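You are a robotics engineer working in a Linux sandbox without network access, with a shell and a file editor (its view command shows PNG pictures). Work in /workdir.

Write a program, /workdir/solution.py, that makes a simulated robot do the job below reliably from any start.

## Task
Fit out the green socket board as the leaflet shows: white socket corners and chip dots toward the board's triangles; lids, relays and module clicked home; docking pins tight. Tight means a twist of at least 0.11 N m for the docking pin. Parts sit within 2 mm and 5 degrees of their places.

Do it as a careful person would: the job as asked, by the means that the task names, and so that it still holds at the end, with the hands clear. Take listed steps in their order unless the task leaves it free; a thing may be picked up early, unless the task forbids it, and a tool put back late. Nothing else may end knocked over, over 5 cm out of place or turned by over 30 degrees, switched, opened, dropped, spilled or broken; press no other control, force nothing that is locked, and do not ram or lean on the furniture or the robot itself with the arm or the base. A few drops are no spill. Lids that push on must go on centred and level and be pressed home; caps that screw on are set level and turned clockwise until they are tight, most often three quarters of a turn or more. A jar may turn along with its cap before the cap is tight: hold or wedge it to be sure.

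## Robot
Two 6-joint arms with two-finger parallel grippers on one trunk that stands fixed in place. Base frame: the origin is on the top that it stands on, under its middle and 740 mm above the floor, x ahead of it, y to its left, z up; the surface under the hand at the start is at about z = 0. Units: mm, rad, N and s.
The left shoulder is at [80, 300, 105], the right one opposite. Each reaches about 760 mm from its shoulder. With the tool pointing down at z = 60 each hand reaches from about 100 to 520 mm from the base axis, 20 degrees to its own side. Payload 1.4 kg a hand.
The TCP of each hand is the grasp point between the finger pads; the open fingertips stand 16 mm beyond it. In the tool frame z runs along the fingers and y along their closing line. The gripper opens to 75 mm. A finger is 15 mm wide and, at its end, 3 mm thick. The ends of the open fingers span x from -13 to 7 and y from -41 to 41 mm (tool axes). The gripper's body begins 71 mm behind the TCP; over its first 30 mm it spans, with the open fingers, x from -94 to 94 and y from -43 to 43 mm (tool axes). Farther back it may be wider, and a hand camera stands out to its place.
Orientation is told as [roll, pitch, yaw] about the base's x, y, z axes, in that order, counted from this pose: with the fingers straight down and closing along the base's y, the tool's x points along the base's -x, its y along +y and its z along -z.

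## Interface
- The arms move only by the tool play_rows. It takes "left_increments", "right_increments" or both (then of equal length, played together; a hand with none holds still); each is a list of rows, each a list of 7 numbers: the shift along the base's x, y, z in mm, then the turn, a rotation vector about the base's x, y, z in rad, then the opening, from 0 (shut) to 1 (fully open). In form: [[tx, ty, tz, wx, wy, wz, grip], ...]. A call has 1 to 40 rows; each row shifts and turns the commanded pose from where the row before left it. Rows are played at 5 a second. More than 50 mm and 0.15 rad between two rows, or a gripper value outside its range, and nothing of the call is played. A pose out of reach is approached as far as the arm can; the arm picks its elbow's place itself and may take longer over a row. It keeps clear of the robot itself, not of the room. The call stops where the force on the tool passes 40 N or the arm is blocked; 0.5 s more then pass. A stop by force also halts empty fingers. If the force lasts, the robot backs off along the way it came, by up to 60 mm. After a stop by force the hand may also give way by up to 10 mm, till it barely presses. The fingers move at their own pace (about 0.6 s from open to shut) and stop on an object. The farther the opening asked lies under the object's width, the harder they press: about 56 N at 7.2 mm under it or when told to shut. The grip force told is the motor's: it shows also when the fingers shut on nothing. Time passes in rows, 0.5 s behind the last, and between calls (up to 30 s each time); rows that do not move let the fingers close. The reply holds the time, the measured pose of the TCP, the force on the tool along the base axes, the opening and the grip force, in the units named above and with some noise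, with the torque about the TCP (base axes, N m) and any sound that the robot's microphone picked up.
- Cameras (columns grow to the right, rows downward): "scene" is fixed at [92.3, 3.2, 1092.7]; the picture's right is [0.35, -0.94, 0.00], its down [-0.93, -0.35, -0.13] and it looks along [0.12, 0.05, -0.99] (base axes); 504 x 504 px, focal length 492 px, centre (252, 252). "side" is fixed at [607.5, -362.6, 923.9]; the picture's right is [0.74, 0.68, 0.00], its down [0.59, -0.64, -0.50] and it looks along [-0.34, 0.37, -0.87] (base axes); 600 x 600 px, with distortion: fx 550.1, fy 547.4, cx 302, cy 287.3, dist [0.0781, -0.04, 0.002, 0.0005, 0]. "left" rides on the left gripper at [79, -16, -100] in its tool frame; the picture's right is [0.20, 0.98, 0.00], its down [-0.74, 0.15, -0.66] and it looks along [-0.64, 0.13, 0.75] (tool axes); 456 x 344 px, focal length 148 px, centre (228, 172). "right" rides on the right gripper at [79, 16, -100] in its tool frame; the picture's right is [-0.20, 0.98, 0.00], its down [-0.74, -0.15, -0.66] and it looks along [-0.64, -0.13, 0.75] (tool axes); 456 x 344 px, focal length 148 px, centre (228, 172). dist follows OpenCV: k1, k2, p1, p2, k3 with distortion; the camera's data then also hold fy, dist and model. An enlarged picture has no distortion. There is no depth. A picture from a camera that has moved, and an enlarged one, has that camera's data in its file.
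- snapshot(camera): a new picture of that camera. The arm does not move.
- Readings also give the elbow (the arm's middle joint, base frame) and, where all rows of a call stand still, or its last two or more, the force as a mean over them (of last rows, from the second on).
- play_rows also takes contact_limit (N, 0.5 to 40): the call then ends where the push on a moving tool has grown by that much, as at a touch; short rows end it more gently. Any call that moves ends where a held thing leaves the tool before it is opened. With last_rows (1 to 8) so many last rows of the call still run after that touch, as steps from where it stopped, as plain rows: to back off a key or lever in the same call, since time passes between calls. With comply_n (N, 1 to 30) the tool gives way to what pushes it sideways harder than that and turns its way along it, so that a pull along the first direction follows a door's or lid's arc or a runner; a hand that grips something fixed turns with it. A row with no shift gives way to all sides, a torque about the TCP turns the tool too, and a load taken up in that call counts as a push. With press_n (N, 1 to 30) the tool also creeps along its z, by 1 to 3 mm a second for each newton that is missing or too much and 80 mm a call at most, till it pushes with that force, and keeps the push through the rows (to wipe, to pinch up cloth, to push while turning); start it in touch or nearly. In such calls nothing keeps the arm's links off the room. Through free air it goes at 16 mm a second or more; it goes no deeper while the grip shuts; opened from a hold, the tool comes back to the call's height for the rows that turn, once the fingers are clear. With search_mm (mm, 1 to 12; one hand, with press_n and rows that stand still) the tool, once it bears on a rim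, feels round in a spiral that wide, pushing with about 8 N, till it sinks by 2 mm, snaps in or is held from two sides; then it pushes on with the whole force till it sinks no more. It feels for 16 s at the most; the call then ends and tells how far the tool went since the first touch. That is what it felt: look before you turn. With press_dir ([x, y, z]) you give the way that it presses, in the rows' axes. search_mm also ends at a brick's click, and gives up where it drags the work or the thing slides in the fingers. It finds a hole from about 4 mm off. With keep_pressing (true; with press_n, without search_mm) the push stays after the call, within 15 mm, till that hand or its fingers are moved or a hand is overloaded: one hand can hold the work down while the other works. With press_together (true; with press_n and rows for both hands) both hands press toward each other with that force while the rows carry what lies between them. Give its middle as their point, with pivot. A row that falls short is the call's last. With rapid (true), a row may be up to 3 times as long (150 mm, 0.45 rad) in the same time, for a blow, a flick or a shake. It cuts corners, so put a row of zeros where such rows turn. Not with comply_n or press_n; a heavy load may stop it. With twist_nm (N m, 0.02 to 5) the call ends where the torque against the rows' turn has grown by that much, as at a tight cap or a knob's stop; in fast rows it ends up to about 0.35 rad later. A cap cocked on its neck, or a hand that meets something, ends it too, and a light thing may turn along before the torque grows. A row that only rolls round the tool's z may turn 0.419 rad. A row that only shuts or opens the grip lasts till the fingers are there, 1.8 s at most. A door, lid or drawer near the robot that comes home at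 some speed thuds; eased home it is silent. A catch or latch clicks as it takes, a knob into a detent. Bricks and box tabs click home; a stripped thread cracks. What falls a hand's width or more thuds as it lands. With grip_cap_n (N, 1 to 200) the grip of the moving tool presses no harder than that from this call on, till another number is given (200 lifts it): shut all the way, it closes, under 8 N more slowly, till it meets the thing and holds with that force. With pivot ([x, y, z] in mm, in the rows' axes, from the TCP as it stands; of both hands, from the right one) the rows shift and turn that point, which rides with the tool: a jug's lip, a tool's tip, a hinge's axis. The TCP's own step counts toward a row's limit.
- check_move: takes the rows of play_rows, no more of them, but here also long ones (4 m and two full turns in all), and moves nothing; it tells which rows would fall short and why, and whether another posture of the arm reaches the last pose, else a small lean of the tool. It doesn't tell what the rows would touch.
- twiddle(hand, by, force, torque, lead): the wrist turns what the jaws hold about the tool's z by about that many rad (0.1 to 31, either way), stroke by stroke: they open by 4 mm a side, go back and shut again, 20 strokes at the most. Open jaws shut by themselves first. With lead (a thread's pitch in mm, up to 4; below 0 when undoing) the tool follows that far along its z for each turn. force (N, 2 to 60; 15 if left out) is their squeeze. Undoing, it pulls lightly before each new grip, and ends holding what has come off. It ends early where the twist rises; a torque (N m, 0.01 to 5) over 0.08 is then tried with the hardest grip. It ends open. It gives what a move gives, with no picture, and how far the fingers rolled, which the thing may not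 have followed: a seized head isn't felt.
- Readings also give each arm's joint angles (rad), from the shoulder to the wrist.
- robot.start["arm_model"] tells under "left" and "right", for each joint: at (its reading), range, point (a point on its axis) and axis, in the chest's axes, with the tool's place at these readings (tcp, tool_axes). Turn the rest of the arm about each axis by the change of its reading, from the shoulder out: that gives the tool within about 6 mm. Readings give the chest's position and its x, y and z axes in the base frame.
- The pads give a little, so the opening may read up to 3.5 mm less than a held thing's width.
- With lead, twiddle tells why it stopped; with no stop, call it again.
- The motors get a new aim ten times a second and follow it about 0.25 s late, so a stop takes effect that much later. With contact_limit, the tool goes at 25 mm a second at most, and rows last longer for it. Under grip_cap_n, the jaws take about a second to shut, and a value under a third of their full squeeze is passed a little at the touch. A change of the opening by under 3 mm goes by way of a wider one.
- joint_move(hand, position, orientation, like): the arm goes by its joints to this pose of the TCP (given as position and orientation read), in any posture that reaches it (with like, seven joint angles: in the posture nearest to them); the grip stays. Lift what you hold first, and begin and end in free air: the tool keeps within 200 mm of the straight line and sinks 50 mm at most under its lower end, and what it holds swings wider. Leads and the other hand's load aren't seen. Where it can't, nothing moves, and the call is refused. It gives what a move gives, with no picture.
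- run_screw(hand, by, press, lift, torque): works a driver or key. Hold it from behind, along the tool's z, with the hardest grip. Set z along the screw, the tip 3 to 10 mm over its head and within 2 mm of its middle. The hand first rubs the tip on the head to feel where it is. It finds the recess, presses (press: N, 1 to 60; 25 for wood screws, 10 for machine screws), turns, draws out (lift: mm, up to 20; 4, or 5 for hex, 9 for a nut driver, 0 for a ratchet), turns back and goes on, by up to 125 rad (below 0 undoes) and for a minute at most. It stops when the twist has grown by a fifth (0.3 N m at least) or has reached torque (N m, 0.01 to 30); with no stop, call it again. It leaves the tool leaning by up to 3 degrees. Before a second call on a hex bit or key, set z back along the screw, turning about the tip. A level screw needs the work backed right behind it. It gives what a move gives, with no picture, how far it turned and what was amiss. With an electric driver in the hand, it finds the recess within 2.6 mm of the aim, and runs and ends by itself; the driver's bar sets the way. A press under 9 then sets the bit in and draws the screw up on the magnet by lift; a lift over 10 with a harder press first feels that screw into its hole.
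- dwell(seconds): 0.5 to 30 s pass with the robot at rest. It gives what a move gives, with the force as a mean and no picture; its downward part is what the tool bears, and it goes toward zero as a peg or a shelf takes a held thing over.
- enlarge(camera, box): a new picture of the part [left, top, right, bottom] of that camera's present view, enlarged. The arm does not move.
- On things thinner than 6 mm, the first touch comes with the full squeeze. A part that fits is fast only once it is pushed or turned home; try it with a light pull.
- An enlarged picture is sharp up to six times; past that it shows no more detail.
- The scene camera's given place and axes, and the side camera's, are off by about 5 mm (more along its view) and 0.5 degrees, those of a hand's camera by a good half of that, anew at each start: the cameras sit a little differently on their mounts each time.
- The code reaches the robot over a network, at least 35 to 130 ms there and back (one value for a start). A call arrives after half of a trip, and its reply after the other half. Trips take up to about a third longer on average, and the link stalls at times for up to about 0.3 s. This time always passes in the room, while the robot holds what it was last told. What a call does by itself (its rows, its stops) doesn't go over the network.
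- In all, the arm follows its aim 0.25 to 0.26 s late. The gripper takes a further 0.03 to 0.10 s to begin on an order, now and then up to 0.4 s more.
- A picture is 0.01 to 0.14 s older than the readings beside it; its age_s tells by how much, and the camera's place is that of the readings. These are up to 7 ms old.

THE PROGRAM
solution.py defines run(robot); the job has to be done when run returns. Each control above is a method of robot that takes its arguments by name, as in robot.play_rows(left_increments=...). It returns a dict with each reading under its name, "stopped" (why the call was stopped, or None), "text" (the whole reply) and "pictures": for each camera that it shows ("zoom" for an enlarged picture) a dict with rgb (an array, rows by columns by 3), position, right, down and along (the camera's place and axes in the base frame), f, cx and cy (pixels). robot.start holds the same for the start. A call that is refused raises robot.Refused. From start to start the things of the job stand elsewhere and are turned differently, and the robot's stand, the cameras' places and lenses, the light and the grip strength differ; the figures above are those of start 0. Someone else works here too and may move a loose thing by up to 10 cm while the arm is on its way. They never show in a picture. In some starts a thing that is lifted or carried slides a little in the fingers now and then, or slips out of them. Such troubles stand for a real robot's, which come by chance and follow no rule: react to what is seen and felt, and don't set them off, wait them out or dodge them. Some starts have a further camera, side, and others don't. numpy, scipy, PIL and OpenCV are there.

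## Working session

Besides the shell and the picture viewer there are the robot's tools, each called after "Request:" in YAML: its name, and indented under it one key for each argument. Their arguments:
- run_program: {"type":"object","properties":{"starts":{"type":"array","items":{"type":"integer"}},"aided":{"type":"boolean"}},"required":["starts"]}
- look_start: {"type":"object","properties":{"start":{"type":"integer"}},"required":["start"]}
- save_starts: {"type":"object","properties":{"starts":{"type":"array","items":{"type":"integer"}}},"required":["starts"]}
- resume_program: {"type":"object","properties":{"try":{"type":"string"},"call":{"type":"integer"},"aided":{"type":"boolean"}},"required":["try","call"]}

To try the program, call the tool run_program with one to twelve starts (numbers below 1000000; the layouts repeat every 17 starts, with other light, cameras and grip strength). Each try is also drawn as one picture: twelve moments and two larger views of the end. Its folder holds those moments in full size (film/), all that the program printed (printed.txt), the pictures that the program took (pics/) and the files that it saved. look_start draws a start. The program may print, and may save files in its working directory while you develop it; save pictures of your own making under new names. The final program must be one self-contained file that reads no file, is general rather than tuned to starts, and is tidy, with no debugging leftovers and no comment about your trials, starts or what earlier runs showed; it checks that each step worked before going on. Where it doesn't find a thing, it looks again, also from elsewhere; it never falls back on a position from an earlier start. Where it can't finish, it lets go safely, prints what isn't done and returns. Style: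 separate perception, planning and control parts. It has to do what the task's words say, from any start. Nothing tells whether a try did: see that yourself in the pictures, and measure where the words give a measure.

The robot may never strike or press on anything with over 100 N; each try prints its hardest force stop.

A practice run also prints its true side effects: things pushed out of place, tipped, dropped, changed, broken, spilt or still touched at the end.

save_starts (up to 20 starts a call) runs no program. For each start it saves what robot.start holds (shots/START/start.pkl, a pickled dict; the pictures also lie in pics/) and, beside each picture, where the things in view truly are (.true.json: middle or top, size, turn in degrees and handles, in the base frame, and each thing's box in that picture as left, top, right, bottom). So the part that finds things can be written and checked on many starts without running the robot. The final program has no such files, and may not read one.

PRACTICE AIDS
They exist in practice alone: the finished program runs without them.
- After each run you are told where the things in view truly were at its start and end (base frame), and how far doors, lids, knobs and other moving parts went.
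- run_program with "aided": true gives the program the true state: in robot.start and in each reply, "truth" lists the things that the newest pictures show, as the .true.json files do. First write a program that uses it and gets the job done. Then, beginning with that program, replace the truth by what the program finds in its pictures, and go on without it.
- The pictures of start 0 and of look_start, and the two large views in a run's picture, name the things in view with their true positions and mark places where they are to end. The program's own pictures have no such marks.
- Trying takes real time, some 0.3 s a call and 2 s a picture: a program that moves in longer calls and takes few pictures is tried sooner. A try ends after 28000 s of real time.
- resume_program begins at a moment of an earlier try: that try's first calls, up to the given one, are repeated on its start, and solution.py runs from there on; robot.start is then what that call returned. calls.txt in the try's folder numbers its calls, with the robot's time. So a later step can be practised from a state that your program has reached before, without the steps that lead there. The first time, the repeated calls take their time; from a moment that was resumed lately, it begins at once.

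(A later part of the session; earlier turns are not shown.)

View /tmp/s.png

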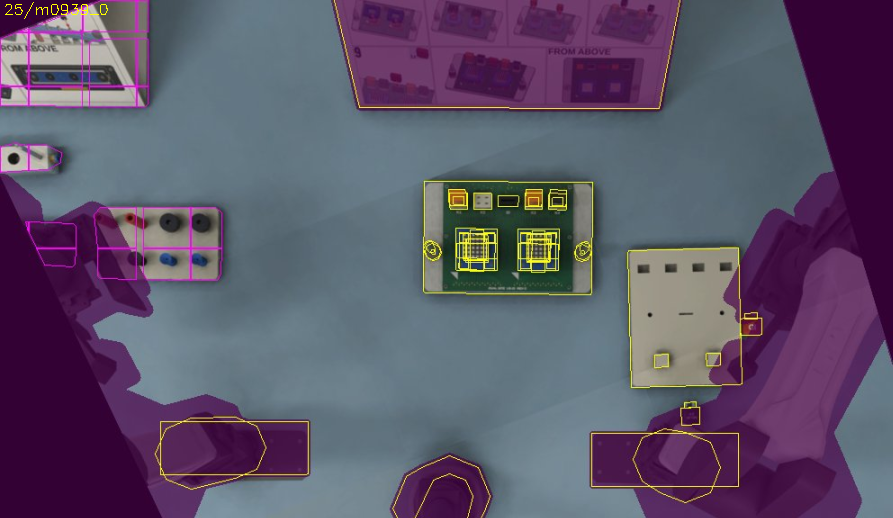

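```bash
cd /workdir && wc -l src/*.py && cat src/76_skills.py
```

```text
    10 src/00_head.py
   144 src/10_geometry.py
    76 src/20_camera.py
   152 src/25_shapes.py
   140 src/30_fit.py
   208 src/35_models.py
   137 src/38_bench.py
    52 src/40_arm_model.py
   167 src/45_table.py
   154 src/47_parts.py
   102 src/50_closeups.py
    75 src/60_clearance.py
   137 src/62_routes.py
   114 src/64_grasps.py
   269 src/66_planner.py
   197 src/70_arm.py
   125 src/72_hands.py
   188 src/74_survey.py
   269 src/76_skills.py
    89 src/78_screwing.py
   159 src/80_job.py
  2964 total


# ======================================================================
# Control: handling parts
# ======================================================================

class Handling:
    """Takes parts up, sets them down and passes them from hand to hand."""

    SEEN = 0.42     # the least support of a fit that is believed

    def __init__(self, hands):
        self.hands, self.bench = hands, hands.bench

    def _sight_resting(self, arm, part, place):
        """The pose of a part that should rest at `place`, as a close-up shows it; None if it is not there."""
        kind, bench = part.kind, self.bench
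        view, camera = arm.look(part.middle, kind.radius + 22)
        screens = [arm.fingers()] + [(solid, frame, -0.5) for solid, frame, _ in bench.fixtures + bench.carriers()]
        rest = replace(bench, parts=[other for other in bench.parts if other is not part], phantoms=[])
        fit = fit_resting(kind, place, view, camera, screens + rest.screens(), 10)
        if kind.sides or fit.support < 0.55:
            other = recognise(kind, part.middle, view, camera, screens, rest)
            if other is not None and other.evidence > fit.evidence + 0.06 * fit.length:
                fit = other
        if fit.support < self.SEEN or not has_paint(kind, fit.pose, view, camera) or not rest.has_room_for(Part(kind, fit.pose)):
            return None
        return keyed(kind, fit.pose, view, camera)

    def pick(self, part, access):
        """Take a part, and lift it unless it is on its seat; returns the arm, or None if it lies otherwise than planned."""
        arm, place = self.hands.arms[access.side], access.place
        self.hands.park(self.hands.other(arm))
        arm.opening = access.opening
        self.hands.travel(arm, access.clear)
        for _ in range(2):
            arm.stand()
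            seen = self._sight_resting(arm, part, place)
            if seen is None:
                self.bench.parts.remove(part)
                self.bench.phantoms.append(part)
                raise Setback(f"the {part.kind.name} is not where it was")
            seen = nearest_alike(part.kind, seen, place)
            if (gap(seen, access.place) > np.array([8, 9 * DEG])).any():
                part.pose, part.doubt = seen, 2.0
                return None
            fix, miss, place = seen @ inverse(access.place), gap(arm.pose, seen @ inverse(access.place) @ access.clear)[0], seen
            if miss < 0.5 * (access.opening - access.grasp.width) - 1:
                break
            arm.line(fix @ access.clear)
        arm.line(fix @ access.lifted, 8)
        arm.settle(fix @ access.lifted)
        arm.line(fix @ access.tool, 4)
        arm.settle(fix @ access.tool, tries=2)
        if gap(arm.pose, fix @ access.tool)[0] > 3 or not arm.take(part, place, access.grasp.width):
            arm.let_go(access.opening)
            arm.line(fix @ access.clear, 6)
            raise Setback(f"the {arm.side} hand did not get hold of the {part.kind.name}")
        self.bench.parts.remove(part)
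        if not access.mounts:
            arm.line(fix @ access.lifted, 4)
            arm.line(fix @ access.clear)
        arm.check_hold()
        return arm

    def set_down(self, arm, access):
        self.hands.travel(arm, access.clear)
        arm.check_hold()
        tool = access.place @ inverse(arm.hold)
        arm.line(shifted(tool, EZ * 5))
        arm.settle(shifted(tool, EZ * 5))
        arm.nudge(-EZ * (arm.pose[2, 3] - tool[2, 3] + 3.5), 2, may_stop=True)
        arm.ease()
        part = arm.let_go(access.opening)
        part.pose, part.doubt = access.place, 2.0
        self.bench.parts.append(part)
        self.leave(arm, access)

    @staticmethod
    def leave(arm, access):
        """Draw the open hand back from a part, the way that it came."""
        start = arm.pose
        arm.line(shifted(start, access.lifted[:3, 3] - access.tool[:3, 3]), 5)
        arm.line(shifted(start, access.clear[:3, 3] - access.tool[:3, 3]))

    def hand_over(self, giver, handover):
        """Pass the held part to the other hand; returns that arm."""
        taker, part, grasp = self.hands.other(giver), giver.part, handover.grasp
        self.hands.park(taker)
        self.hands.travel(giver, handover.place @ inverse(giver.hold))
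        giver.check_hold()
        giver.settle(handover.place @ inverse(giver.hold))
        place, taker.opening = giver.held_pose, grasp.width + 2 * HANDOVER_GAP
        self.hands.travel(taker, backed(place @ grasp.tool, BACK_OFF))
        taker.stand()
        for distance in (24, 16, 0):
            view, camera = taker.look(transform(place, part.kind.middle), part.kind.radius + 15)
            fit = search_shape(part.kind.shape, place, spread(2.5, 1 * DEG), view, camera, 8, [taker.fingers(), giver.fingers()])
            if fit.support < 0.35:
                break
            place = fit.pose
            taker.line(backed(place @ grasp.tool, distance), 4)
            taker.settle(backed(place @ grasp.tool, distance))
        if fit.support < 0.35 or not taker.take(part, place, grasp.width):
            self.draw_back(taker, grasp.width)
            raise Setback(f"the {taker.side} hand could not take over the {part.kind.name}")
        self.draw_back(giver, giver.grip_width)
        taker.check_hold()
        self.hands.park(giver)
        return taker

    @staticmethod
    def draw_back(arm, width):
        arm.let_go(width + 2 * HANDOVER_GAP)
        arm.line(backed(arm.pose, BACK_OFF), 6)


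class Mounting:
    """Puts a held part into its seat, guided by close-ups that show both the part and the board."""

    AIMS = [(0, 0), (0, 0), (0, 0), (0.9, 0), (-0.9, 0), (0, 0.9), (0, -0.9)]   # along and across the line of sight
    HEIGHTS = [4.5, 3.6, 3.0, 2.6, 2.4]     # over the seat's mouth, while the part is aligned
    PRESS, SEARCH = 26.0, 8.0

    def __init__(self, hands):
        self.hands, self.link, self.bench = hands, hands.link, hands.bench

    def sight_board(self, arm, view, camera, screens, reach):
        """What carries the board, as recorded, to where this hand's picture shows it."""
        fit = fit_board(self.bench.board, view, camera, [arm.fingers(), *screens, *self.bench.screens()], reach)
        if fit.support < 0.4 and reach < 10:
            return self.sight_board(arm, view, camera, screens, 10)
        if fit.support < 0.4:
            raise Setback("the board is not where it was")
        return fit.pose @ inverse(self.bench.board)

    def _mounted_screens(self, fix):
        bodies = [(BOARD_SHAPE, self.bench.board, 0.0), *self.bench.screens()]
        return [(shape, fix @ place, -0.5) for shape, place, _ in bodies]

    def _measure(self, arm, place, reach=0):
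        """Update the hold, and tell where the seat truly is."""
        kind = arm.part.kind
        view, camera = arm.look((transform(arm.held_pose, kind.middle) + place[:3, 3]) / 2, kind.radius + 22)
        seen = arm.update_hold(view, camera, self._mounted_screens(np.eye(4)), (reach, 8))
        return self.sight_board(arm, view, camera, [(kind.screen, seen, 0.7)], reach) @ place

    def _height(self, arm, place):
        goal = self._measure(arm, place)
        return arm.held_pose[2, 3] - goal[2, 3]

    def _align(self, arm, place, aim):
        """Bring the part down to just over its seat's mouth; returns the pose that it is to go into."""
        along = unit(arm.sight * [1, 1, 0])
        offset = aim[0] * along + aim[1] * np.cross(EZ, along)
        for number, height in enumerate(self.HEIGHTS):
            goal = shifted(self._measure(arm, place, 0 if number else 5), offset)
            shift, spin = difference(arm.held_pose, shifted(goal, EZ * (arm.part.kind.plug + height)))
            tilted, askew = np.hypot(*spin[:2]) > (1.6 if number else 0.6) * DEG, abs(spin[2]) > 0.7 * DEG
            if number and np.hypot(*shift[:2]) < 0.4 + 0.1 * number and not tilted and not askew:
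                break
            arm.line(nudged(arm.held_pose, np.append(shift, spin * [tilted, tilted, askew])) @ inverse(arm.hold), 3)
        return goal

    @staticmethod
    def _lower(arm, goal):
        """Go straight down until the part should bear on its seat."""
        shift = goal[:3, 3] - arm.held_pose[:3, 3]
        depth = 0.7 - shift[2] - (PIN_ENTRY - 1.5 if arm.part.kind is PIN else 0)
        depths = np.linspace(0.3, depth, math.ceil(depth / 1.5) + 1)
        arm.visit([shifted(arm.pose, [*shift[:2], -z]) for z in depths], may_stop=True)

    def _click_home(self, arm, goal, place, search):
        """Tells whether the part was heard to click or seen to be pressed all the way home."""
        clicks, kind = self.link.clicks, arm.part.kind
        self._lower(arm, goal)
        if self.link.clicks > clicks:
            return True
        over_mouth = self._height(arm, place) - kind.plug
        arm.press(self.PRESS, **search)
        if self.link.clicks > clicks:
            return True
        shift = difference(self._measure(arm, place), arm.held_pose)[0]
        if shift[2] < (1.2 if kind is LID else 2.0) and np.hypot(*shift[:2]) < 2.5:
            return True
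        if kind is not LID and abs(over_mouth) < 3:
            arm.correct_height(0.7 * over_mouth)
        return False

    def _slide_home(self, arm, goal, place, search):
        """Tells whether the part was seen to go into its seat."""
        kind = arm.part.kind
        inside = kind.plug - (0.8 if kind is PIN else 1.6 if kind is CHIP else 2.5)
        self._lower(arm, goal)
        height = self._height(arm, place)
        if height > inside and search and kind not in (PIN, CHIP):
            arm.press(self.PRESS / 2, **search)
            height = self._height(arm, place)
        if height < inside and kind is not PIN and arm.nudge(-EZ * 3, 1.5, may_stop=True):
            arm.nudge(EZ * 3, may_stop=True)
        return height < inside

    def _comes_free(self, arm, place):
        """Lift the part off its seat, unless a light pull shows that it is fast."""
        for pulls in range(1, 5):
            arm.nudge(EZ * 3.5, 2, may_stop=True)
            height = self._height(arm, place)
            if height > arm.part.kind.plug + 1:
                return True
            if height < arm.part.kind.plug - 3.5 and (arm.load < -8 or pulls == 4):
                arm.press(self.PRESS / 2)
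                return False
        return True

    def _stays(self, arm, seat, place):
        """Tells whether a part that was taken on its seat is home there; if not, lifts it free."""
        goal = self._measure(arm, place, 5)
        shift = difference(goal, arm.held_pose)[0]
        if np.hypot(*shift[:2]) < 2.5:
            if (seat.kind is PIN and shift[2] < PIN_ENTRY + 1) or (seat.clicks and self._click_home(arm, goal, place, {})):
                return True
        return not self._comes_free(arm, place)

    def _insert(self, arm, seat, place, clear):
        """Try until the part is in its seat."""
        home = self._click_home if seat.clicks else self._slide_home
        for number, aim in enumerate(self.AIMS):
            goal = self._align(arm, place, aim)
            if home(arm, goal, place, {"search_mm": self.SEARCH} if number else {}) or not self._comes_free(arm, place):
                return
        arm.line(clear)
        if seat.kind is LID:    # the chip under it may stand high
            seat.under.reopen()
        raise Setback(f"the {seat.name} does not go in")

    def _check_seated(self, arm, part, seat, place):
        kind = seat.kind
        arm.stand()
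        view, camera = arm.look(transform(place, kind.middle), kind.radius + 22)
        fix = self.sight_board(arm, view, camera, [(kind.screen, shifted(place, EZ * 2), 2.5)], 4)
        fit = fit_seated(kind, fix @ place, view, camera, [arm.fingers(), *self._mounted_screens(fix)])
        if fit.support < 0.35 or (gap(fit.pose, fix @ place) > np.array([2.2, 4 * DEG])).any():
            part.pose = inverse(fix) @ fit.pose
            raise Setback(f"the {seat.name} does not sit in its place")

    def mount(self, arm, seat, access, on_seat=False):
        """Bring the held part to its seat, unless it was taken there, put it in and let go of it."""
        place, clicks = nearest_alike(seat.kind, self.bench.board @ seat.place, access.place), self.link.clicks
        if not on_seat:
            self.hands.travel(arm, access.clear)
            arm.line(access.lifted, 8)
            arm.stand()
        if not (on_seat and self._stays(arm, seat, place)):
            self._insert(arm, seat, place, access.clear)
        sure = seat.kind is PIN or (seat.clicks and self.link.clicks > clicks)
        if seat.kind is PIN:
            Screwing(self, seat).stroke(arm, arm.pose, arm.held_pose[:3, 3])
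        arm.ease()
        part = arm.let_go(access.opening)
        part.pose = place
        try:
            if sure:
                seat.fill(part, place)
            Handling.leave(arm, access)
            if not sure:
                self._check_seated(arm, part, seat, place)
                seat.fill(part, place)
        finally:
            self.bench.parts.append(part)
```

```bash
cd /workdir && cat src/64_grasps.py src/66_planner.py
```

```text
# ======================================================================
# Planning: ways to hold a part, and to reach it where it lies or goes
# ======================================================================

FINGER_OUTLINE = np.array([(-6, TIP), (6, TIP), (7, -19), (-40, -19), (-20, 2)], float)
HANDOVER_GAP, BACK_OFF = 4.0, 38.0


@dataclass(eq=False)
class Grasp:
    tool: np.ndarray    # the tool's pose in the part's frame
    width: float
    cost: float = 0.0

    def lowest(self, up):
        """How far down the fingers reach, along a direction in the part's frame."""
        return (transform(self.tool, np.insert(FINGER_OUTLINE, 1, 0, axis=1)) @ up).min()


def grip_cost(kind, faces, tool):
    """The cost of a grasp by how much of the faces its pads cover, and how centrally; None if too little."""
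    x, y, z = transform(inverse(tool), kind.points).T
    if ((np.abs(y) > faces.size[faces.axis] / 2 + 1) & (z < TIP + 2) & (x < 8) & (x > z - TIP - 8)).any():
        return None
    shares = [[0] if axis == faces.axis else np.arange(-4, 5) / 9 for axis in range(3)]
    spots = np.array(list(itertools.product(*shares))) * faces.size + faces.centre
    x, _, z = transform(inverse(tool), spots).T
    covered = (z < TIP) & (z > -10) & (x < 6) & (x > np.maximum(-12, z - TIP - 5))
    if covered.sum() < 3:
        return None
    depth = np.ptp(z[covered]) + faces.size[2 if faces.axis < 2 else 0] / 9
    if depth < min(5.5, faces.size[2] - 1.5):
        return None
    return 8 / depth + 0.12 * np.linalg.norm(spots[covered, :2].mean(0))


@lru_cache(maxsize=None)
def grasps_of(kind, up=UP, by_ends=False):
    """Grasps, best first, of a part that rests with this axis of its own up; `by_ends` adds those far off its middle."""
    grasps, rise = [], np.array(up, float)
    floor = kind.floor if up == UP else 1.5 - kind.resting(up)[2, 3]
    shifts = list(itertools.product((0, -4, 4), (0, 4, 8))) if kind.turns == 2 or kind is PIN else [(0, 0)]
    shifts = list(itertools.product(range(-20, 21, 5), (0, 6))) if by_ends else shifts
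    for faces, flip, lean in itertools.product(kind.faces, (1, -1), np.arange(-48, 49, 8) * DEG):
        if up[faces.axis]:
            continue
        closing = np.eye(3)[faces.axis]
        approach = rotation(closing * lean) @ -rise
        axes = np.column_stack([np.cross(flip * closing, approach), flip * closing, approach])
        reach = min(10.0, np.abs(approach) @ faces.size / 2 + 5)
        for offset, shallower in shifts:
            aim = faces.centre + axes[:, 0] * (offset + (0 if kind is PIN and up == UP else 2))
            grasp = Grasp(pose(aim + approach * (reach - TIP), axes), faces.size[faces.axis])
            grasp.tool = backed(grasp.tool, max(0, floor - grasp.lowest(rise)) / math.cos(lean) + shallower)
            cost = grip_cost(kind, faces, grasp.tool)
            if cost is not None:
                grasp.cost = cost + faces.cost + 3 * lean * lean + 0.5 * abs(lean) + 0.03 * abs(offset)
                grasps.append(grasp)
    return sorted(grasps, key=lambda grasp: grasp.cost)


def alike(kind, place):
    """The poses that the part cannot be told from, with the same axis up."""
    poses = [place @ turn(EZ, 2 * math.pi * k / kind.turns) for k in range(kind.turns)]
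    return [other for other in poses if other[2, :3] @ place[2, :3] > 0.99]


def nearest_alike(kind, place, near):
    """The same part's pose, turned to look alike, that is nearest to another pose."""
    return min((place @ turn(EZ, 2 * math.pi * k / kind.turns) for k in range(kind.turns)), key=lambda other: gap(other, near)[1])


def variants(kind, grasp):
    """The same grasp on the part turned to look alike."""
    return [replace(grasp, tool=turn(EZ, 2 * math.pi * k / kind.turns) @ grasp.tool)
            for k in range(0, kind.turns, 6 if kind is PIN else 1)]


def resembles(kind, grasp, other):
    return any((gap(variant.tool, other.tool) < np.array([3, 6 * DEG])).all() for variant in variants(kind, grasp))


def steepness(kind, grasp, mount):
    """How steeply the camera looks down on a part that is held upright: 1 from straight above."""
    return unit(transform(grasp.tool, mount[:3, 3]) - kind.middle)[2]


def askew(tool, width, skew, bank):
    """A tool that closes level, turned about the vertical and tipped sideways, with the opening that it then needs.

    It is raised so that its lower finger keeps its height. The part turns to fit the fingers as they shut.
    """
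    opening = width / math.cos(skew) / math.cos(bank) + 9 + 20 * abs(math.tan(skew)) + 10 * abs(math.tan(bank))
    pivot = transform(tool, PAD)
    raised = pivot + EZ * (opening / 2 + 3) * abs(math.sin(bank))
    return pose(raised) @ turn(EZ, skew) @ turn(unit(tool[:3, 0] * [1, 1, 0]), bank) @ pose(-pivot) @ tool, opening


def hands_room(side, grasp, other_side, other):
    """The least room between two hands on one part, while either opens and draws back from it."""
    if grasp.tool[:3, 2] @ other.tool[:3, 2] > math.cos(55 * DEG):
        return -1.0
    room = 3.0
    for (side_a, a), (side_b, b) in itertools.permutations([(side, grasp), (other_side, other)]):
        still, moving = hand_at(side_a, a.width), hand_at(side_b, b.width + 2 * HANDOVER_GAP)
        for distance in (0, 12, BACK_OFF):
            relative = inverse(a.tool) @ backed(b.tool, distance)
            room = min(room, still.clutter.room(transform(relative, moving.points), moving.margins + 1, 3),
                       moving.clutter.room(transform(inverse(relative), still.points), still.margins + 1, 3))
            if room < 0:
                return room
    return room


# ======================================================================
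# Planning: how a part gets to its seat
# ======================================================================

PICK_LIFT, HOVER = 8.0, 6.0
STAGING_COST, HANDOVER_COST = 6.0, 8.0
GUARDED = 180.0     # the robot may keep a hand out of places this near to its column or to an arm's foot
OTHER = {"left": "right", "right": "left"}


@dataclass
class Access:
    """How a hand comes to a part's place and leaves it."""
    side: str
    grasp: Grasp
    place: np.ndarray   # the part's pose there
    tool: np.ndarray    # the tool's pose there,
    lifted: np.ndarray  # straight above it,
    clear: np.ndarray   # and where the fingertips are well over the part
    opening: float
    cost: float
    mounts: bool = False

    def moved(self, motion):
        return replace(self, **{name: motion @ getattr(self, name) for name in ("place", "tool", "lifted", "clear")})


@dataclass
class Handover:
    place: np.ndarray   # the part's pose in the air
    grasp: Grasp        # the taking hand's grasp
    cost: float


@dataclass(frozen=True)
class Ease:
    """How far a plan may depart from the most careful way."""
    slack: float = 0.0      # comes off all clearances
    strangers: bool = True  # whether it heeds the things that are only guessed at
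    banks: tuple = (0,)     # by which the hand may tip sideways to take the part


def cheapest(options):
    return min(filter(None, options), key=lambda option: option.cost, default=None)


def dearer(option, extra):
    return option and replace(option, cost=option.cost + extra)


class Planner:
    """Ways for one part to one seat: straight there, from hand to hand, or by a free spot on the table.

    `allows` tells whether the robot lets its hands go to some poses.
    """

    def __init__(self, bench, models, allows, part, seat, ease=Ease()):
        self.models, self.allows, self.part, self.kind = models, allows, part, part.kind
        self.slack, self.banks = ease.slack, ease.banks
        bodies = [(solid, frame, grow - ease.slack) for solid, frame, grow in bench.bodies([part], ease.strangers)]
        self.clutter = Clutter(bodies)
        self.clutters = {OTHER[side]: Clutter(bodies + arm_bodies(model, model.actual.solve(rest_pose(model)), 75))
                         for side, model in models.items()}     # with the other arm at rest
        self.goal = shifted(bench.board @ seat.place, EZ * self.kind.drop)
        self.latches = seat.clicks or self.kind is PIN
        for method in ("mounting", "handover", "finishers"):
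            setattr(self, method, lru_cache(maxsize=None)(getattr(self, method)))

    def _access(self, side, grasp, place, lift, bank):
        model, tool = self.models[side], place @ grasp.tool
        margin = model.actual.margin(tool)
        if margin < Mover.JOINT_MARGIN + (0 if self.slack else 0.04):
            return None
        if not Mover(model, self.clutter, max(grasp.width - 2 * self.slack, 0), tips_on_table=True).fits(tool):
            return None
        lifted = shifted(tool, EZ * lift)
        height = transform(place, self.kind.points)[:, 2].max() + 16 - grasp.lowest(place[2, :3]) - place[2, 3]
        inward = unit(np.append(model.base - tool[:2, 3], 0))
        inward -= tool[:3, 1] * (inward @ tool[:3, 1])
        for gap_cost, finger_gap in ((0, 6.5), (0.6, 4.0), (2.0, 2.2)):
            mover = Mover(model, self.clutters[side], grasp.width + 2 * finger_gap, tips_on_table=True)
            room = mover.room(model.actual.solve(tool), 3.0)
            if room < 0 or not mover.fits(lifted):
                continue
            for way in (EZ, -tool[:3, 2], EZ + inward * 0.7):
                clear = shifted(lifted, way / way[2] * max(height - lift, 12))
                if mover.fits(clear) and mover.fits(between(lifted, clear, 0.5)) and self.allows({side: [clear, lifted, tool]}):
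                    cost = gap_cost + (3 - room) / 4 + max(0, 0.25 - margin) * 3 + 15 * bank * bank
                    return Access(side, grasp, place, tool, lifted, clear, grasp.width + 2 * finger_gap, cost)
        return None

    def access(self, side, grasp, place, lift=PICK_LIFT, bank=0.0):
        """The cheapest access to any of the poses that look like this one, starting by `lift` mm straight up; or None."""
        best = None
        for other in sorted(alike(self.kind, place), key=lambda other: -self.models[side].actual.margin(other @ grasp.tool)):
            best = cheapest([best, self._access(side, grasp, other, lift, bank)])
            if best is not None and best.cost < 0.8:
                break
        return best

    def mounting(self, side, grasp):
        """The access to the seat with a grasp, or None."""
        if grasp.tool[2, 2] > -math.cos((6 if self.kind is PIN else 52) * DEG + 0.04 * self.slack):
            return None
        found = self.access(side, grasp, self.goal, self.kind.plug + HOVER - self.kind.drop)
        steep = steepness(self.kind, grasp, self.models[side].mount)
        shallow, sheer = max(0, 0.55 - steep), max(0, steep - 0.88) * (self.kind.range_error > 0)
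        return found and replace(found, mounts=True, cost=found.cost + 30 * shallow * shallow + 2 * shallow + 15 * sheer)

    def _cheapest(self, side, up, find, count, least=0.0):
        """The cheapest few of what `find` gives, at a cost of `least` or more, for the grasps with this axis up."""
        found = []
        for grasp in grasps_of(self.kind, up):
            if len(found) >= count and grasp.cost + least > found[count - 1][0].cost:
                break
            option = dearer(find(side, grasp), grasp.cost)
            if option is not None:
                found = sorted(found + [(option, grasp)], key=lambda pair: pair[0].cost)
        return found[:count]

    def finishers(self, side, up):
        """The best grasps, on the part with this axis up, from which it needs no setting down again; with their costs."""
        found = self._cheapest(side, up, self.mounting, 60) if up == UP else self._cheapest(side, up, self.finishing, 4, HANDOVER_COST + 1)
        return [(option.cost, grasp) for option, grasp in found]

    def finishing(self, side, grasp):
        mounting = self.mounting(side, grasp)
        return mounting if mounting is not None and mounting.cost < 4 else cheapest([mounting, self.handover(side, grasp)])

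    def onward(self, side, grasp):
        """What a hand should do with the part that it holds: an Access to the seat or to a free spot, a Handover, or None."""
        mounting = self.mounting(side, grasp)
        if mounting is not None:
            return mounting
        return (self.staging(side, grasp, upright=True) or self.handover(side, grasp, ask=True)
                or self.staging(side, grasp, upright=False))

    @cached_property
    def on_seat(self):
        """Whether the part stands in its seat or on the seat's rim."""
        place = nearest_alike(self.kind, self.part.pose, self.goal)
        return (gap(place, self.goal) < np.array([self.kind.plug + 8, 20 * DEG])).all()

    def taking(self, side, grasp):
        """The access to the part where it lies, or None. On its seat it is taken the way it was brought."""
        if self.on_seat:
            mounting, place = self.mounting(side, grasp), nearest_alike(self.kind, self.part.pose, self.goal)
            return mounting and replace(mounting.moved(place @ inverse(self.goal)), mounts=self.latches)
        return next(filter(None, (self.access(side, grasp, self.part.pose, bank=bank) for bank in self.banks)), None)

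    def _shuns(self, failed, side, grasp):
        """Whether such a grasp is among the picks that have failed, or that hand has failed too often."""
        grasps = [access.grasp for access in failed if access.side == side]
        return len(grasps) > 2 or any(resembles(self.kind, other, grasp) for other in grasps)

    def straight(self, failed=()):
        """The best pick from which the same hand can mount the part, or None."""
        def both(side, grasp):
            mounting = None if self._shuns(failed, side, grasp) else self.mounting(side, grasp)
            return mounting and dearer(self.taking(side, grasp), mounting.cost)

        return cheapest(option for side in self.models for option, _ in self._cheapest(side, self.part.up, both, 1))

    def pick(self, failed=(), may_stage=True):
        """The best pick from which the part can get to its seat in any way, or None."""
        best = self.straight(failed)
        if self.on_seat or (best is not None and best.cost < STAGING_COST + 4):
            return best
        options = [dearer(self.taking(side, grasp), grasp.cost) for side in self.models
                   for grasp in grasps_of(self.kind, self.part.up) if not self._shuns(failed, side, grasp)]
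        options = sorted(filter(None, options), key=lambda option: option.cost)
        steep = [option for option in options if UP in self._attitudes(option.grasp)]
        for way, tried, least in ((partial(self.staging, upright=True), steep[:6 * may_stage], STAGING_COST + 4),
                                  (self.handover, options[:60], HANDOVER_COST + 4),
                                  (partial(self.staging, upright=False), options[:12 * may_stage], STAGING_COST + HANDOVER_COST + 8)):
            for option in tried:
                if best is not None and best.cost < option.cost + least:
                    break
                onward = way(option.side, option.grasp)
                best = cheapest([best, onward and dearer(option, onward.cost)])
        return best

    @cached_property
    def _spots(self):
        """Free spots on the table, those between the arms first."""
        body = [(0, 0)] + [model.base for model in self.models.values()]
        grid = np.array([spot for spot in itertools.product(range(135, 480, 15), range(-390, 391, 15))
                         if all(math.dist(spot, point) > GUARDED + 20 for point in body)], float)
        ring = circle(2 * self.kind.radius + 14, count=12)
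        rooms = np.array([self.clutter.room(at_height(np.vstack([ring, ring / 2, [0, 0]]) + spot, 4), 0, 22) for spot in grid])
        order = np.argsort(np.linalg.norm(grid - [225, 0], axis=1) - 5 * rooms)
        spots = []
        for spot in grid[order][rooms[order] > 0]:
            if all(np.linalg.norm(spot - other) > 28 for other in spots):
                spots.append(spot)
        return spots[:40]

    def _attitudes(self, grasp):
        """The part's axes that can point up when it is set down from this grasp, the upright one first."""
        sides = [tuple(sign * x for x in up) for up in self.kind.sides for sign in (1, -1)]
        return [up for up in [UP] * (self.kind is not MODULE) + sides + [DOWN]
                if grasp.tool[:3, 2] @ up < -0.6 and grasp.lowest(up) + self.kind.resting(up)[2, 3] > self.kind.floor * (self.kind is CHIP) - 1.0]

    def _settings(self, side, grasp, rest):
        """Accesses to free spots, over which the part has this pose, each with its spot's rank."""
        for rank, spot in enumerate(self._spots):
            for yaw in np.arange(0, 2 * math.pi / len(alike(self.kind, rest)) - 1e-3, 30 * DEG):
                down = self.access(side, grasp, flat_pose(*spot, 0, yaw) @ rest)
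                if down is not None:
                    yield rank, down

    def anywhere(self, side, grasp):
        """The access to any free spot, or None. A part that cannot be set down flat is let go just over the table."""
        hanging = pose(EZ * max(TIP + 1, transform(inverse(grasp.tool), self.kind.points)[:, 2].max()), TOOL_DOWN) @ inverse(grasp.tool)
        rests = [self.kind.resting(up) for up in self._attitudes(grasp)] + [hanging]
        return next((down for rest in rests for _, down in self._settings(side, grasp, rest)), None)

    def staging(self, side, grasp, upright):
        """The access to a spot where the part can rest, upright or not, and be taken anew for its seat; or None."""
        for up in [up for up in self._attitudes(grasp) if (up == UP) == upright]:
            takings = sorted(((cost, taker, taking) for taker in self.models for cost, taking in self.finishers(taker, up)[:4]),
                             key=lambda option: option[0])
            best = None
            for rank, down in self._settings(side, grasp, self.kind.resting(up)) if takings else ():
                if best is not None and best.cost < STAGING_COST + takings[0][0] + 1.0 + 0.2 * rank:
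                    break
                for cost, taker, taking in takings:
                    cost += STAGING_COST + 0.1 * rank
                    again = (best is None or cost + down.cost < best.cost) and self.access(taker, taking, down.place)
                    best = cheapest([best, again and dearer(down, cost + again.cost)])
            if best is not None:
                return best
        return None

    def handover(self, side, grasp, ask=False):
        """A handover to a grasp with which the other hand can mount the part, or None. The robot is asked only if told."""
        options = [(cost + (3 - room) * 0.6, variant) for cost, taking in self.finishers(OTHER[side], UP)
                   for variant in variants(self.kind, taking)
                   for room in [hands_room(side, grasp, OTHER[side], variant)] if room >= -self.slack / 2]
        for cost, taking in sorted(options, key=lambda option: option[0])[:6]:
            place = self._meeting({side: grasp, OTHER[side]: taking}, ask)
            if place is not None:
                return Handover(place, taking, cost + HANDOVER_COST)
        return None

    def _meeting(self, grasps, ask):
        """A pose in the air between the arms at which both can hold the part, or None."""
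        left, right = grasps["left"].tool[:3], grasps["right"].tool[:3]
        across = unit(right[:, 2] - left[:, 2])
        down = left[:, 2] + right[:, 2] + 0.05 * (left[:, 0] + right[:, 0]) + 0.01 * left[:, 0]
        down = unit(down - across * (down @ across))
        level = np.array([np.cross(across, -down), across, -down])
        options = []
        for x, swing, lean, bank in itertools.product((220, 280), (0, -30, 30, -60, 60), (0, 25, 50), (0, -25, 25)):
            axes = rotation(EZ * swing * DEG) @ rotation(-EY * lean * DEG) @ rotation(EX * bank * DEG) @ level
            place = pose(np.array([x, 0, 135]) - axes @ self.kind.middle, axes)
            margin = 0.45
            for side, grasp in grasps.items():
                margin = min(margin, self.models[side].actual.margin(place @ grasp.tool)) if margin > 0.15 else margin
            if margin > 0.15:
                options.append((abs(swing) / 200 + lean / 200 + abs(bank) / 100 - 3 * margin, place))
        for _, place in sorted(options, key=lambda option: option[0])[:8]:
            tools = {side: [backed(place @ grasp.tool, BACK_OFF), place @ grasp.tool] for side, grasp in grasps.items()}
            if all(Mover(self.models[side], self.clutter, grasps[side].width + 2 * HANDOVER_GAP).fits(tool, 10)
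                   for side in tools for tool in tools[side]) and (not ask or self.allows(tools)):
                return place
        return None
```

```bash
cd /workdir && cat src/70_arm.py src/72_hands.py
```

```text
# ======================================================================
# Control: one arm
# ======================================================================

FULL_OPENING = 75.0
TRAVEL_STEP = 42.0, 0.135


class Setback(Exception):
    """A step did not work out; the job looks again and goes on."""


class Link:
    """The robot's controls, with the newest readings kept at hand."""

    def __init__(self, robot):
        self.robot, self.readings = robot, robot.start
        self.clicks = 0     # how many have been heard

    def call(self, control, **arguments):
        try:
            reply = getattr(self.robot, control)(**arguments)
        except self.robot.Refused as refusal:
            raise Setback(f"{control} was refused: {refusal}") from refusal
        if "left_position" in reply:
            self.readings = reply
        self.clicks += any(sound in str(reply.get("heard")) for sound in ("snap", "click"))
        return reply

    def enlarge(self, camera, box):
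        return self.call("enlarge", camera=camera, box=[float(edge) for edge in box])["pictures"]["zoom"]


class Arm:
    """Moves and senses one hand. All poses here are true ones: the arm's model turns them into readings."""

    def __init__(self, link, side):
        self.link, self.side = link, side
        self.model = ArmModel(link.robot.start, side)
        self.opening = FULL_OPENING     # as last ordered
        self.part = None                # what it holds,
        self.hold = None                # that part's pose in the tool's frame,
        self.grip_width = None          # its width between the fingers,
        self.range_error = 0.0          # and how much farther from the camera it looks than it is

    def reading(self, name):
        return self.link.readings[f"{self.side}_{name}"]

    @property
    def joints(self):
        joints = self.model.nominal.solve(tool_reading(self.link.readings, self.side))
        return np.array(self.reading("joint angles"))[Kinematics.MOVING] if joints is None else joints

    @property
    def pose(self):
        return self.model.actual.chain(self.joints)[0]

    @property
    def width(self):
        return self.reading("width")

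    @property
    def load(self):
        """How hard the hand is pushed up."""
        return self.reading("contact_force")[2]

    @property
    def grasp(self):
        return Grasp(inverse(self.hold), self.grip_width)

    @property
    def held_pose(self):
        return self.pose @ self.hold

    @property
    def still_row(self):
        return [0.0] * 6 + [self.opening / FULL_OPENING]

    def rows(self, steps):
        tools = [self.model.nominal.chain(joints)[0] for joints in [self.joints, *steps]]
        return [[*map(float, np.concatenate(difference(a, b))), self.opening / FULL_OPENING] for a, b in zip(tools, tools[1:])]

    def play(self, rows, may_stop=False, **options):
        """Play rows; tells whether they ran to their end."""
        for first in range(0, len(rows), 40):
            stopped = self.link.call("play_rows", **{f"{self.side}_increments": rows[first:first + 40]}, **options)["stopped"]
            if self.part is not None and self.width < self.grip_width - 4.5:
                lost, self.part = self.part, None
                raise Setback(f"the {lost.kind.name} slipped out of the {self.side} hand")
            if stopped and not may_stop:
                raise Setback(f"the {self.side} arm was stopped: {stopped}")
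            if stopped:
                return False
        return True

    def follow(self, route):
        self.play(self.rows(joint_steps(self.model.nominal, route, *TRAVEL_STEP)))

    def visit(self, tools, **options):
        """Move through poses, one to a row."""
        steps = [self.model.actual.solve(tool) for tool in tools]
        if any(joints is None for joints in steps):
            raise Setback(f"the {self.side} arm cannot reach")
        return self.play(self.rows(steps), **options)

    def line(self, goal, step=12.0, **options):
        """Move straight to a pose, by `step` mm a row."""
        start = self.pose
        distance, angle = gap(start, goal)
        count = max(1, math.ceil(distance / step), math.ceil(angle / 0.06))
        return self.visit([between(start, goal, (k + 1) / count) for k in range(count)], **options)

    def nudge(self, offset, step=3.0, **options):
        """Shift the commanded pose, whether or not the hand is free to follow."""
        return self.line(shifted(self.pose, offset), step, **options)

    def settle(self, goal, within=1.0, tries=3):
        """Correct for the give of the joints until the hand stands at a pose. The wrist sticks in turns of a degree."""
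        for _ in range(tries):
            shift, spin = difference(self.pose, goal)
            if np.linalg.norm(spin) > 1.5 * DEG:
                self.line(goal)
            elif np.linalg.norm(shift) > within:
                self.nudge(shift)

    def press(self, force, **options):
        """Push straight down with a force, then ease off."""
        down = self.rows([self.model.actual.solve(shifted(self.pose, -EZ))])[0][:3]
        self.stand(8, may_stop=True, press_n=force, press_dir=down, **options)
        self.ease()

    def ease(self):
        """Lift the commanded pose until the hand barely bears on anything."""
        for _ in range(3):
            if self.load > 7:
                self.nudge(EZ * self.load / 4, may_stop=True)

    def stand(self, rows=1, **options):
        return self.play([self.still_row] * rows, **options)

    def set_opening(self, opening, **options):
        self.opening = float(np.clip(opening, 0, FULL_OPENING))
        return self.stand(**options)

    def take(self, part, place, width):
        """Shut the fingers on a part at this pose; tells whether they hold it."""
        self.set_opening(0)
        if not -3.6 < self.width - width < 2.5:
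            return False
        self.part, self.hold, self.grip_width = part, squared(part.kind, inverse(self.pose) @ place), width
        self.range_error = part.kind.range_error
        return True

    def let_go(self, opening):
        part, self.part = self.part, None
        self.set_opening(opening, may_stop=True)
        return part

    def look(self, middle, radius):
        """An enlarged picture from the hand's camera of a ball, with the camera's pose."""
        camera, wide = self.pose @ self.model.mount, self.model.wide
        local = transform(inverse(camera), middle)
        size = np.array([wide.width, wide.height])
        half = size / 2 * np.clip(2 * radius * wide.focal[0] / max(local[2], 1) / wide.height, 1 / 6, 1)
        centre = np.clip(wide.project(local) + 0.5, half, size - half)
        return View(self.link.enlarge(self.side, [*(centre - half), *(centre + half)])), camera

    @property
    def sight(self):
        """The direction from the camera to the held part."""
        return unit(transform(self.held_pose, self.part.kind.middle) - (self.pose @ self.model.mount)[:3, 3])

    def correct_height(self, excess):
        """A touch has shown that the held part looks too high by this much: put that down to its range."""
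        sight, usual = self.sight, self.part.kind.range_error
        error = np.clip(self.range_error + excess / min(sight[2], -0.5), usual - 3, usual + 3)
        self.hold = inverse(self.pose) @ shifted(self.held_pose, sight * (self.range_error - error))
        self.range_error = error

    def update_hold(self, view, camera, screens, known=True):
        """Fit the held part in a close-up; returns the pose in which it appears."""
        kind, error = self.part.kind, self.sight * self.range_error
        fit = track_held(kind, self.hold, shifted(self.pose, error), view, camera, [self.fingers(), *screens], known)
        if fit.support < 0.33:
            raise Setback(f"the {kind.name} does not sit between the fingers as it should")
        self.hold = inverse(self.pose) @ shifted(fit.pose, -error)
        return fit.pose

    def check_hold(self, known=True):
        view, camera = self.look(transform(self.held_pose, self.part.kind.middle), self.part.kind.radius + 12)
        self.update_hold(view, camera, [], known)

    def fingers(self, grow=1.0):
        """The fingers, as a screen for fits."""
        return finger_shape(round(self.width * 2) / 2), self.pose, grow


# ======================================================================
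# Control: both arms over the bench
# ======================================================================

class Hands:
    """Moves either arm through free air, clear of the things on the bench and of the other arm."""

    def __init__(self, link, bench):
        self.link, self.bench = link, bench
        self.arms = {side: Arm(link, side) for side in OTHER}
        self.models = {side: arm.model for side, arm in self.arms.items()}
        self.answers = {}   # what the robot has said of poses near its body

    def other(self, arm):
        return self.arms[OTHER[arm.side]]

    def mover(self, arm, bodies=None):
        other = self.other(arm)
        bodies = self.bench.bodies() if bodies is None else bodies
        if other.part is not None:
            bodies = bodies + [(solid, other.held_pose, 1.0) for solid in other.part.kind.hull]
        load = None if arm.part is None else transform(arm.hold, arm.part.kind.points)
        opening = max(arm.opening, arm.width)
        return Mover(arm.model, Clutter(bodies + arm_bodies(other.model, other.joints, other.width)), opening, load)

    def rows_together(self, steps):
        """Rows that take the hands through these joint angles and end together."""
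        rows = {side: self.arms[side].rows(joints) for side, joints in steps.items()}
        count = max(map(len, rows.values()))
        return {f"{side}_increments": [self.arms[side].still_row] * (count - len(rows[side])) + rows[side] for side in rows}

    def _passes(self, routes):
        """Whether the robot's own guard against meeting itself lets the hands take these routes."""
        steps = {side: joint_steps(self.models[side].nominal, route, 110.0, 0.45) for side, route in routes.items()}
        try:
            reply = self.link.call("check_move", **self.rows_together(steps))
        except Setback:
            return True
        return not any(f"{side} hand would fall short" in reply for side in routes)

    def allows(self, tools):
        """Whether the robot lets the hands come down through these poses. It is asked only where they are near its body."""
        routes, near = {}, len(tools) > 1
        for side, poses in tools.items():
            arm = self.arms[side]
            routes[side] = [arm.joints] + [arm.model.actual.solve(tool) for tool in (gateway(arm.model, poses[0]), *poses)]
            near |= any(min(math.dist(tool[:2, 3], arm.model.base), math.hypot(*tool[:2, 3])) < GUARDED for tool in poses)
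        if not near:
            return True
        question = np.concatenate([arm.joints for arm in self.arms.values()] + [route[k] for route in routes.values() for k in (2, -1)])
        question = *routes, *np.round(question / 0.04)
        if question not in self.answers:
            self.answers[question] = self._passes(routes)
        return self.answers[question]

    def travel(self, arm, goal, bodies=None):
        route = self.mover(arm, bodies).route(arm.joints, goal, lambda route: self._passes({arm.side: route}))
        if route is None:
            raise Setback(f"the {arm.side} arm finds no free way")
        arm.follow(route)

    def park(self, arm):
        goal = rest_pose(arm.model)
        distance, angle = gap(arm.pose, goal)
        if distance > 30 or angle > 0.2:
            self.travel(arm, goal)

    def swing(self, *stance):
        """Swing both hands, high over the table, to a heading and a radius; without them, to rest."""
        goals = {side: rest_pose(arm.model, *stance) for side, arm in self.arms.items()}
        if all(gap(arm.pose, goals[side])[0] < 35 for side, arm in self.arms.items()):
            return
        steps = {side: joint_steps(arm.model.nominal, [arm.joints, arm.model.actual.solve(goals[side])], *TRAVEL_STEP)
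                 for side, arm in self.arms.items()}
        reply = self.link.call("play_rows", **self.rows_together(steps))
        if reply["stopped"]:
            raise Setback(f"the arms were stopped on their way: {reply['stopped']}")


class Calibration:
    """Finds how an arm truly stands, from its camera's views of its own fingers and of the board."""

    VIEWS = [(0, 22, 0, 290), (-75, 0, 0, 230), (-40, 30, -25, 260), (0, -10, 0, 230), (40, 30, 25, 260), (75, 0, 0, 230)]

    def __init__(self, hands, arm):
        self.hands, self.arm, self.model, self.board = hands, arm, arm.model, hands.bench.board
        self.middle = transform(self.board, EZ * PCB_TOP)
        self.bodies = [(box(900, 400, 0, 500, 0, 370), self.board, 0.0), (box(2000, 2000, 0, 55), np.eye(4), 0.0),
                       (octagon(110, 0, 1200), np.eye(4), 0.0)]

    def sight_fingers(self):
        arm = self.arm
        view, camera = arm.look(transform(arm.pose, [-10, 0, -5]), 52)
        fit = search_shape(arm.fingers()[0], arm.pose, spread(3, 0.3 * DEG), view, camera, 8)
        if fit.support > 0.3:
            self.model.finger_sight = transform(inverse(camera) @ fit.pose, PAD)
            self.model.calibrate()

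    def viewpoint(self, roll, tilt, bank, distance):
        heading = math.atan2(*(self.middle[:2] - self.model.base)[::-1])
        axes = Rotation.from_euler("ZYX", [heading, -tilt * DEG, bank * DEG]).as_matrix() @ rotation(EZ * roll * DEG) @ TOOL_DOWN
        sight = unit(self.model.mount[:3, 2] + EZ * 1.1) * distance + self.model.mount[:3, 3]
        return self.hands.mover(self.arm, self.bodies).leaned(pose(self.middle - axes @ sight, axes), self.middle, room=12)

    def sight_board(self):
        rough = not self.model.board_sights
        view, camera = self.arm.look(self.middle, 135 if rough else 100)
        yaws = np.array([-7, -3.5, 0, 3.5, 7] if rough else [-3, 0, 3]) * DEG
        fit = search_shape(BOARD_SHAPE, self.board, spread(20, 5 * DEG), view, camera, 60 if rough else 25,
                           [self.arm.fingers()], yaws, 3 if rough else 2)
        if fit.support > 0.4:
            self.model.board_sights.append((self.arm.joints, inverse(camera) @ fit.pose, self.board))
            self.model.calibrate()

    def run(self):
        self.sight_fingers()
        for view in self.VIEWS:
            goal = self.viewpoint(*view)
            if goal is not None:
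                self.hands.travel(self.arm, goal, self.bodies)
                self.arm.stand()
                self.sight_board()
        self.hands.travel(self.arm, rest_pose(self.model), self.bodies)
```

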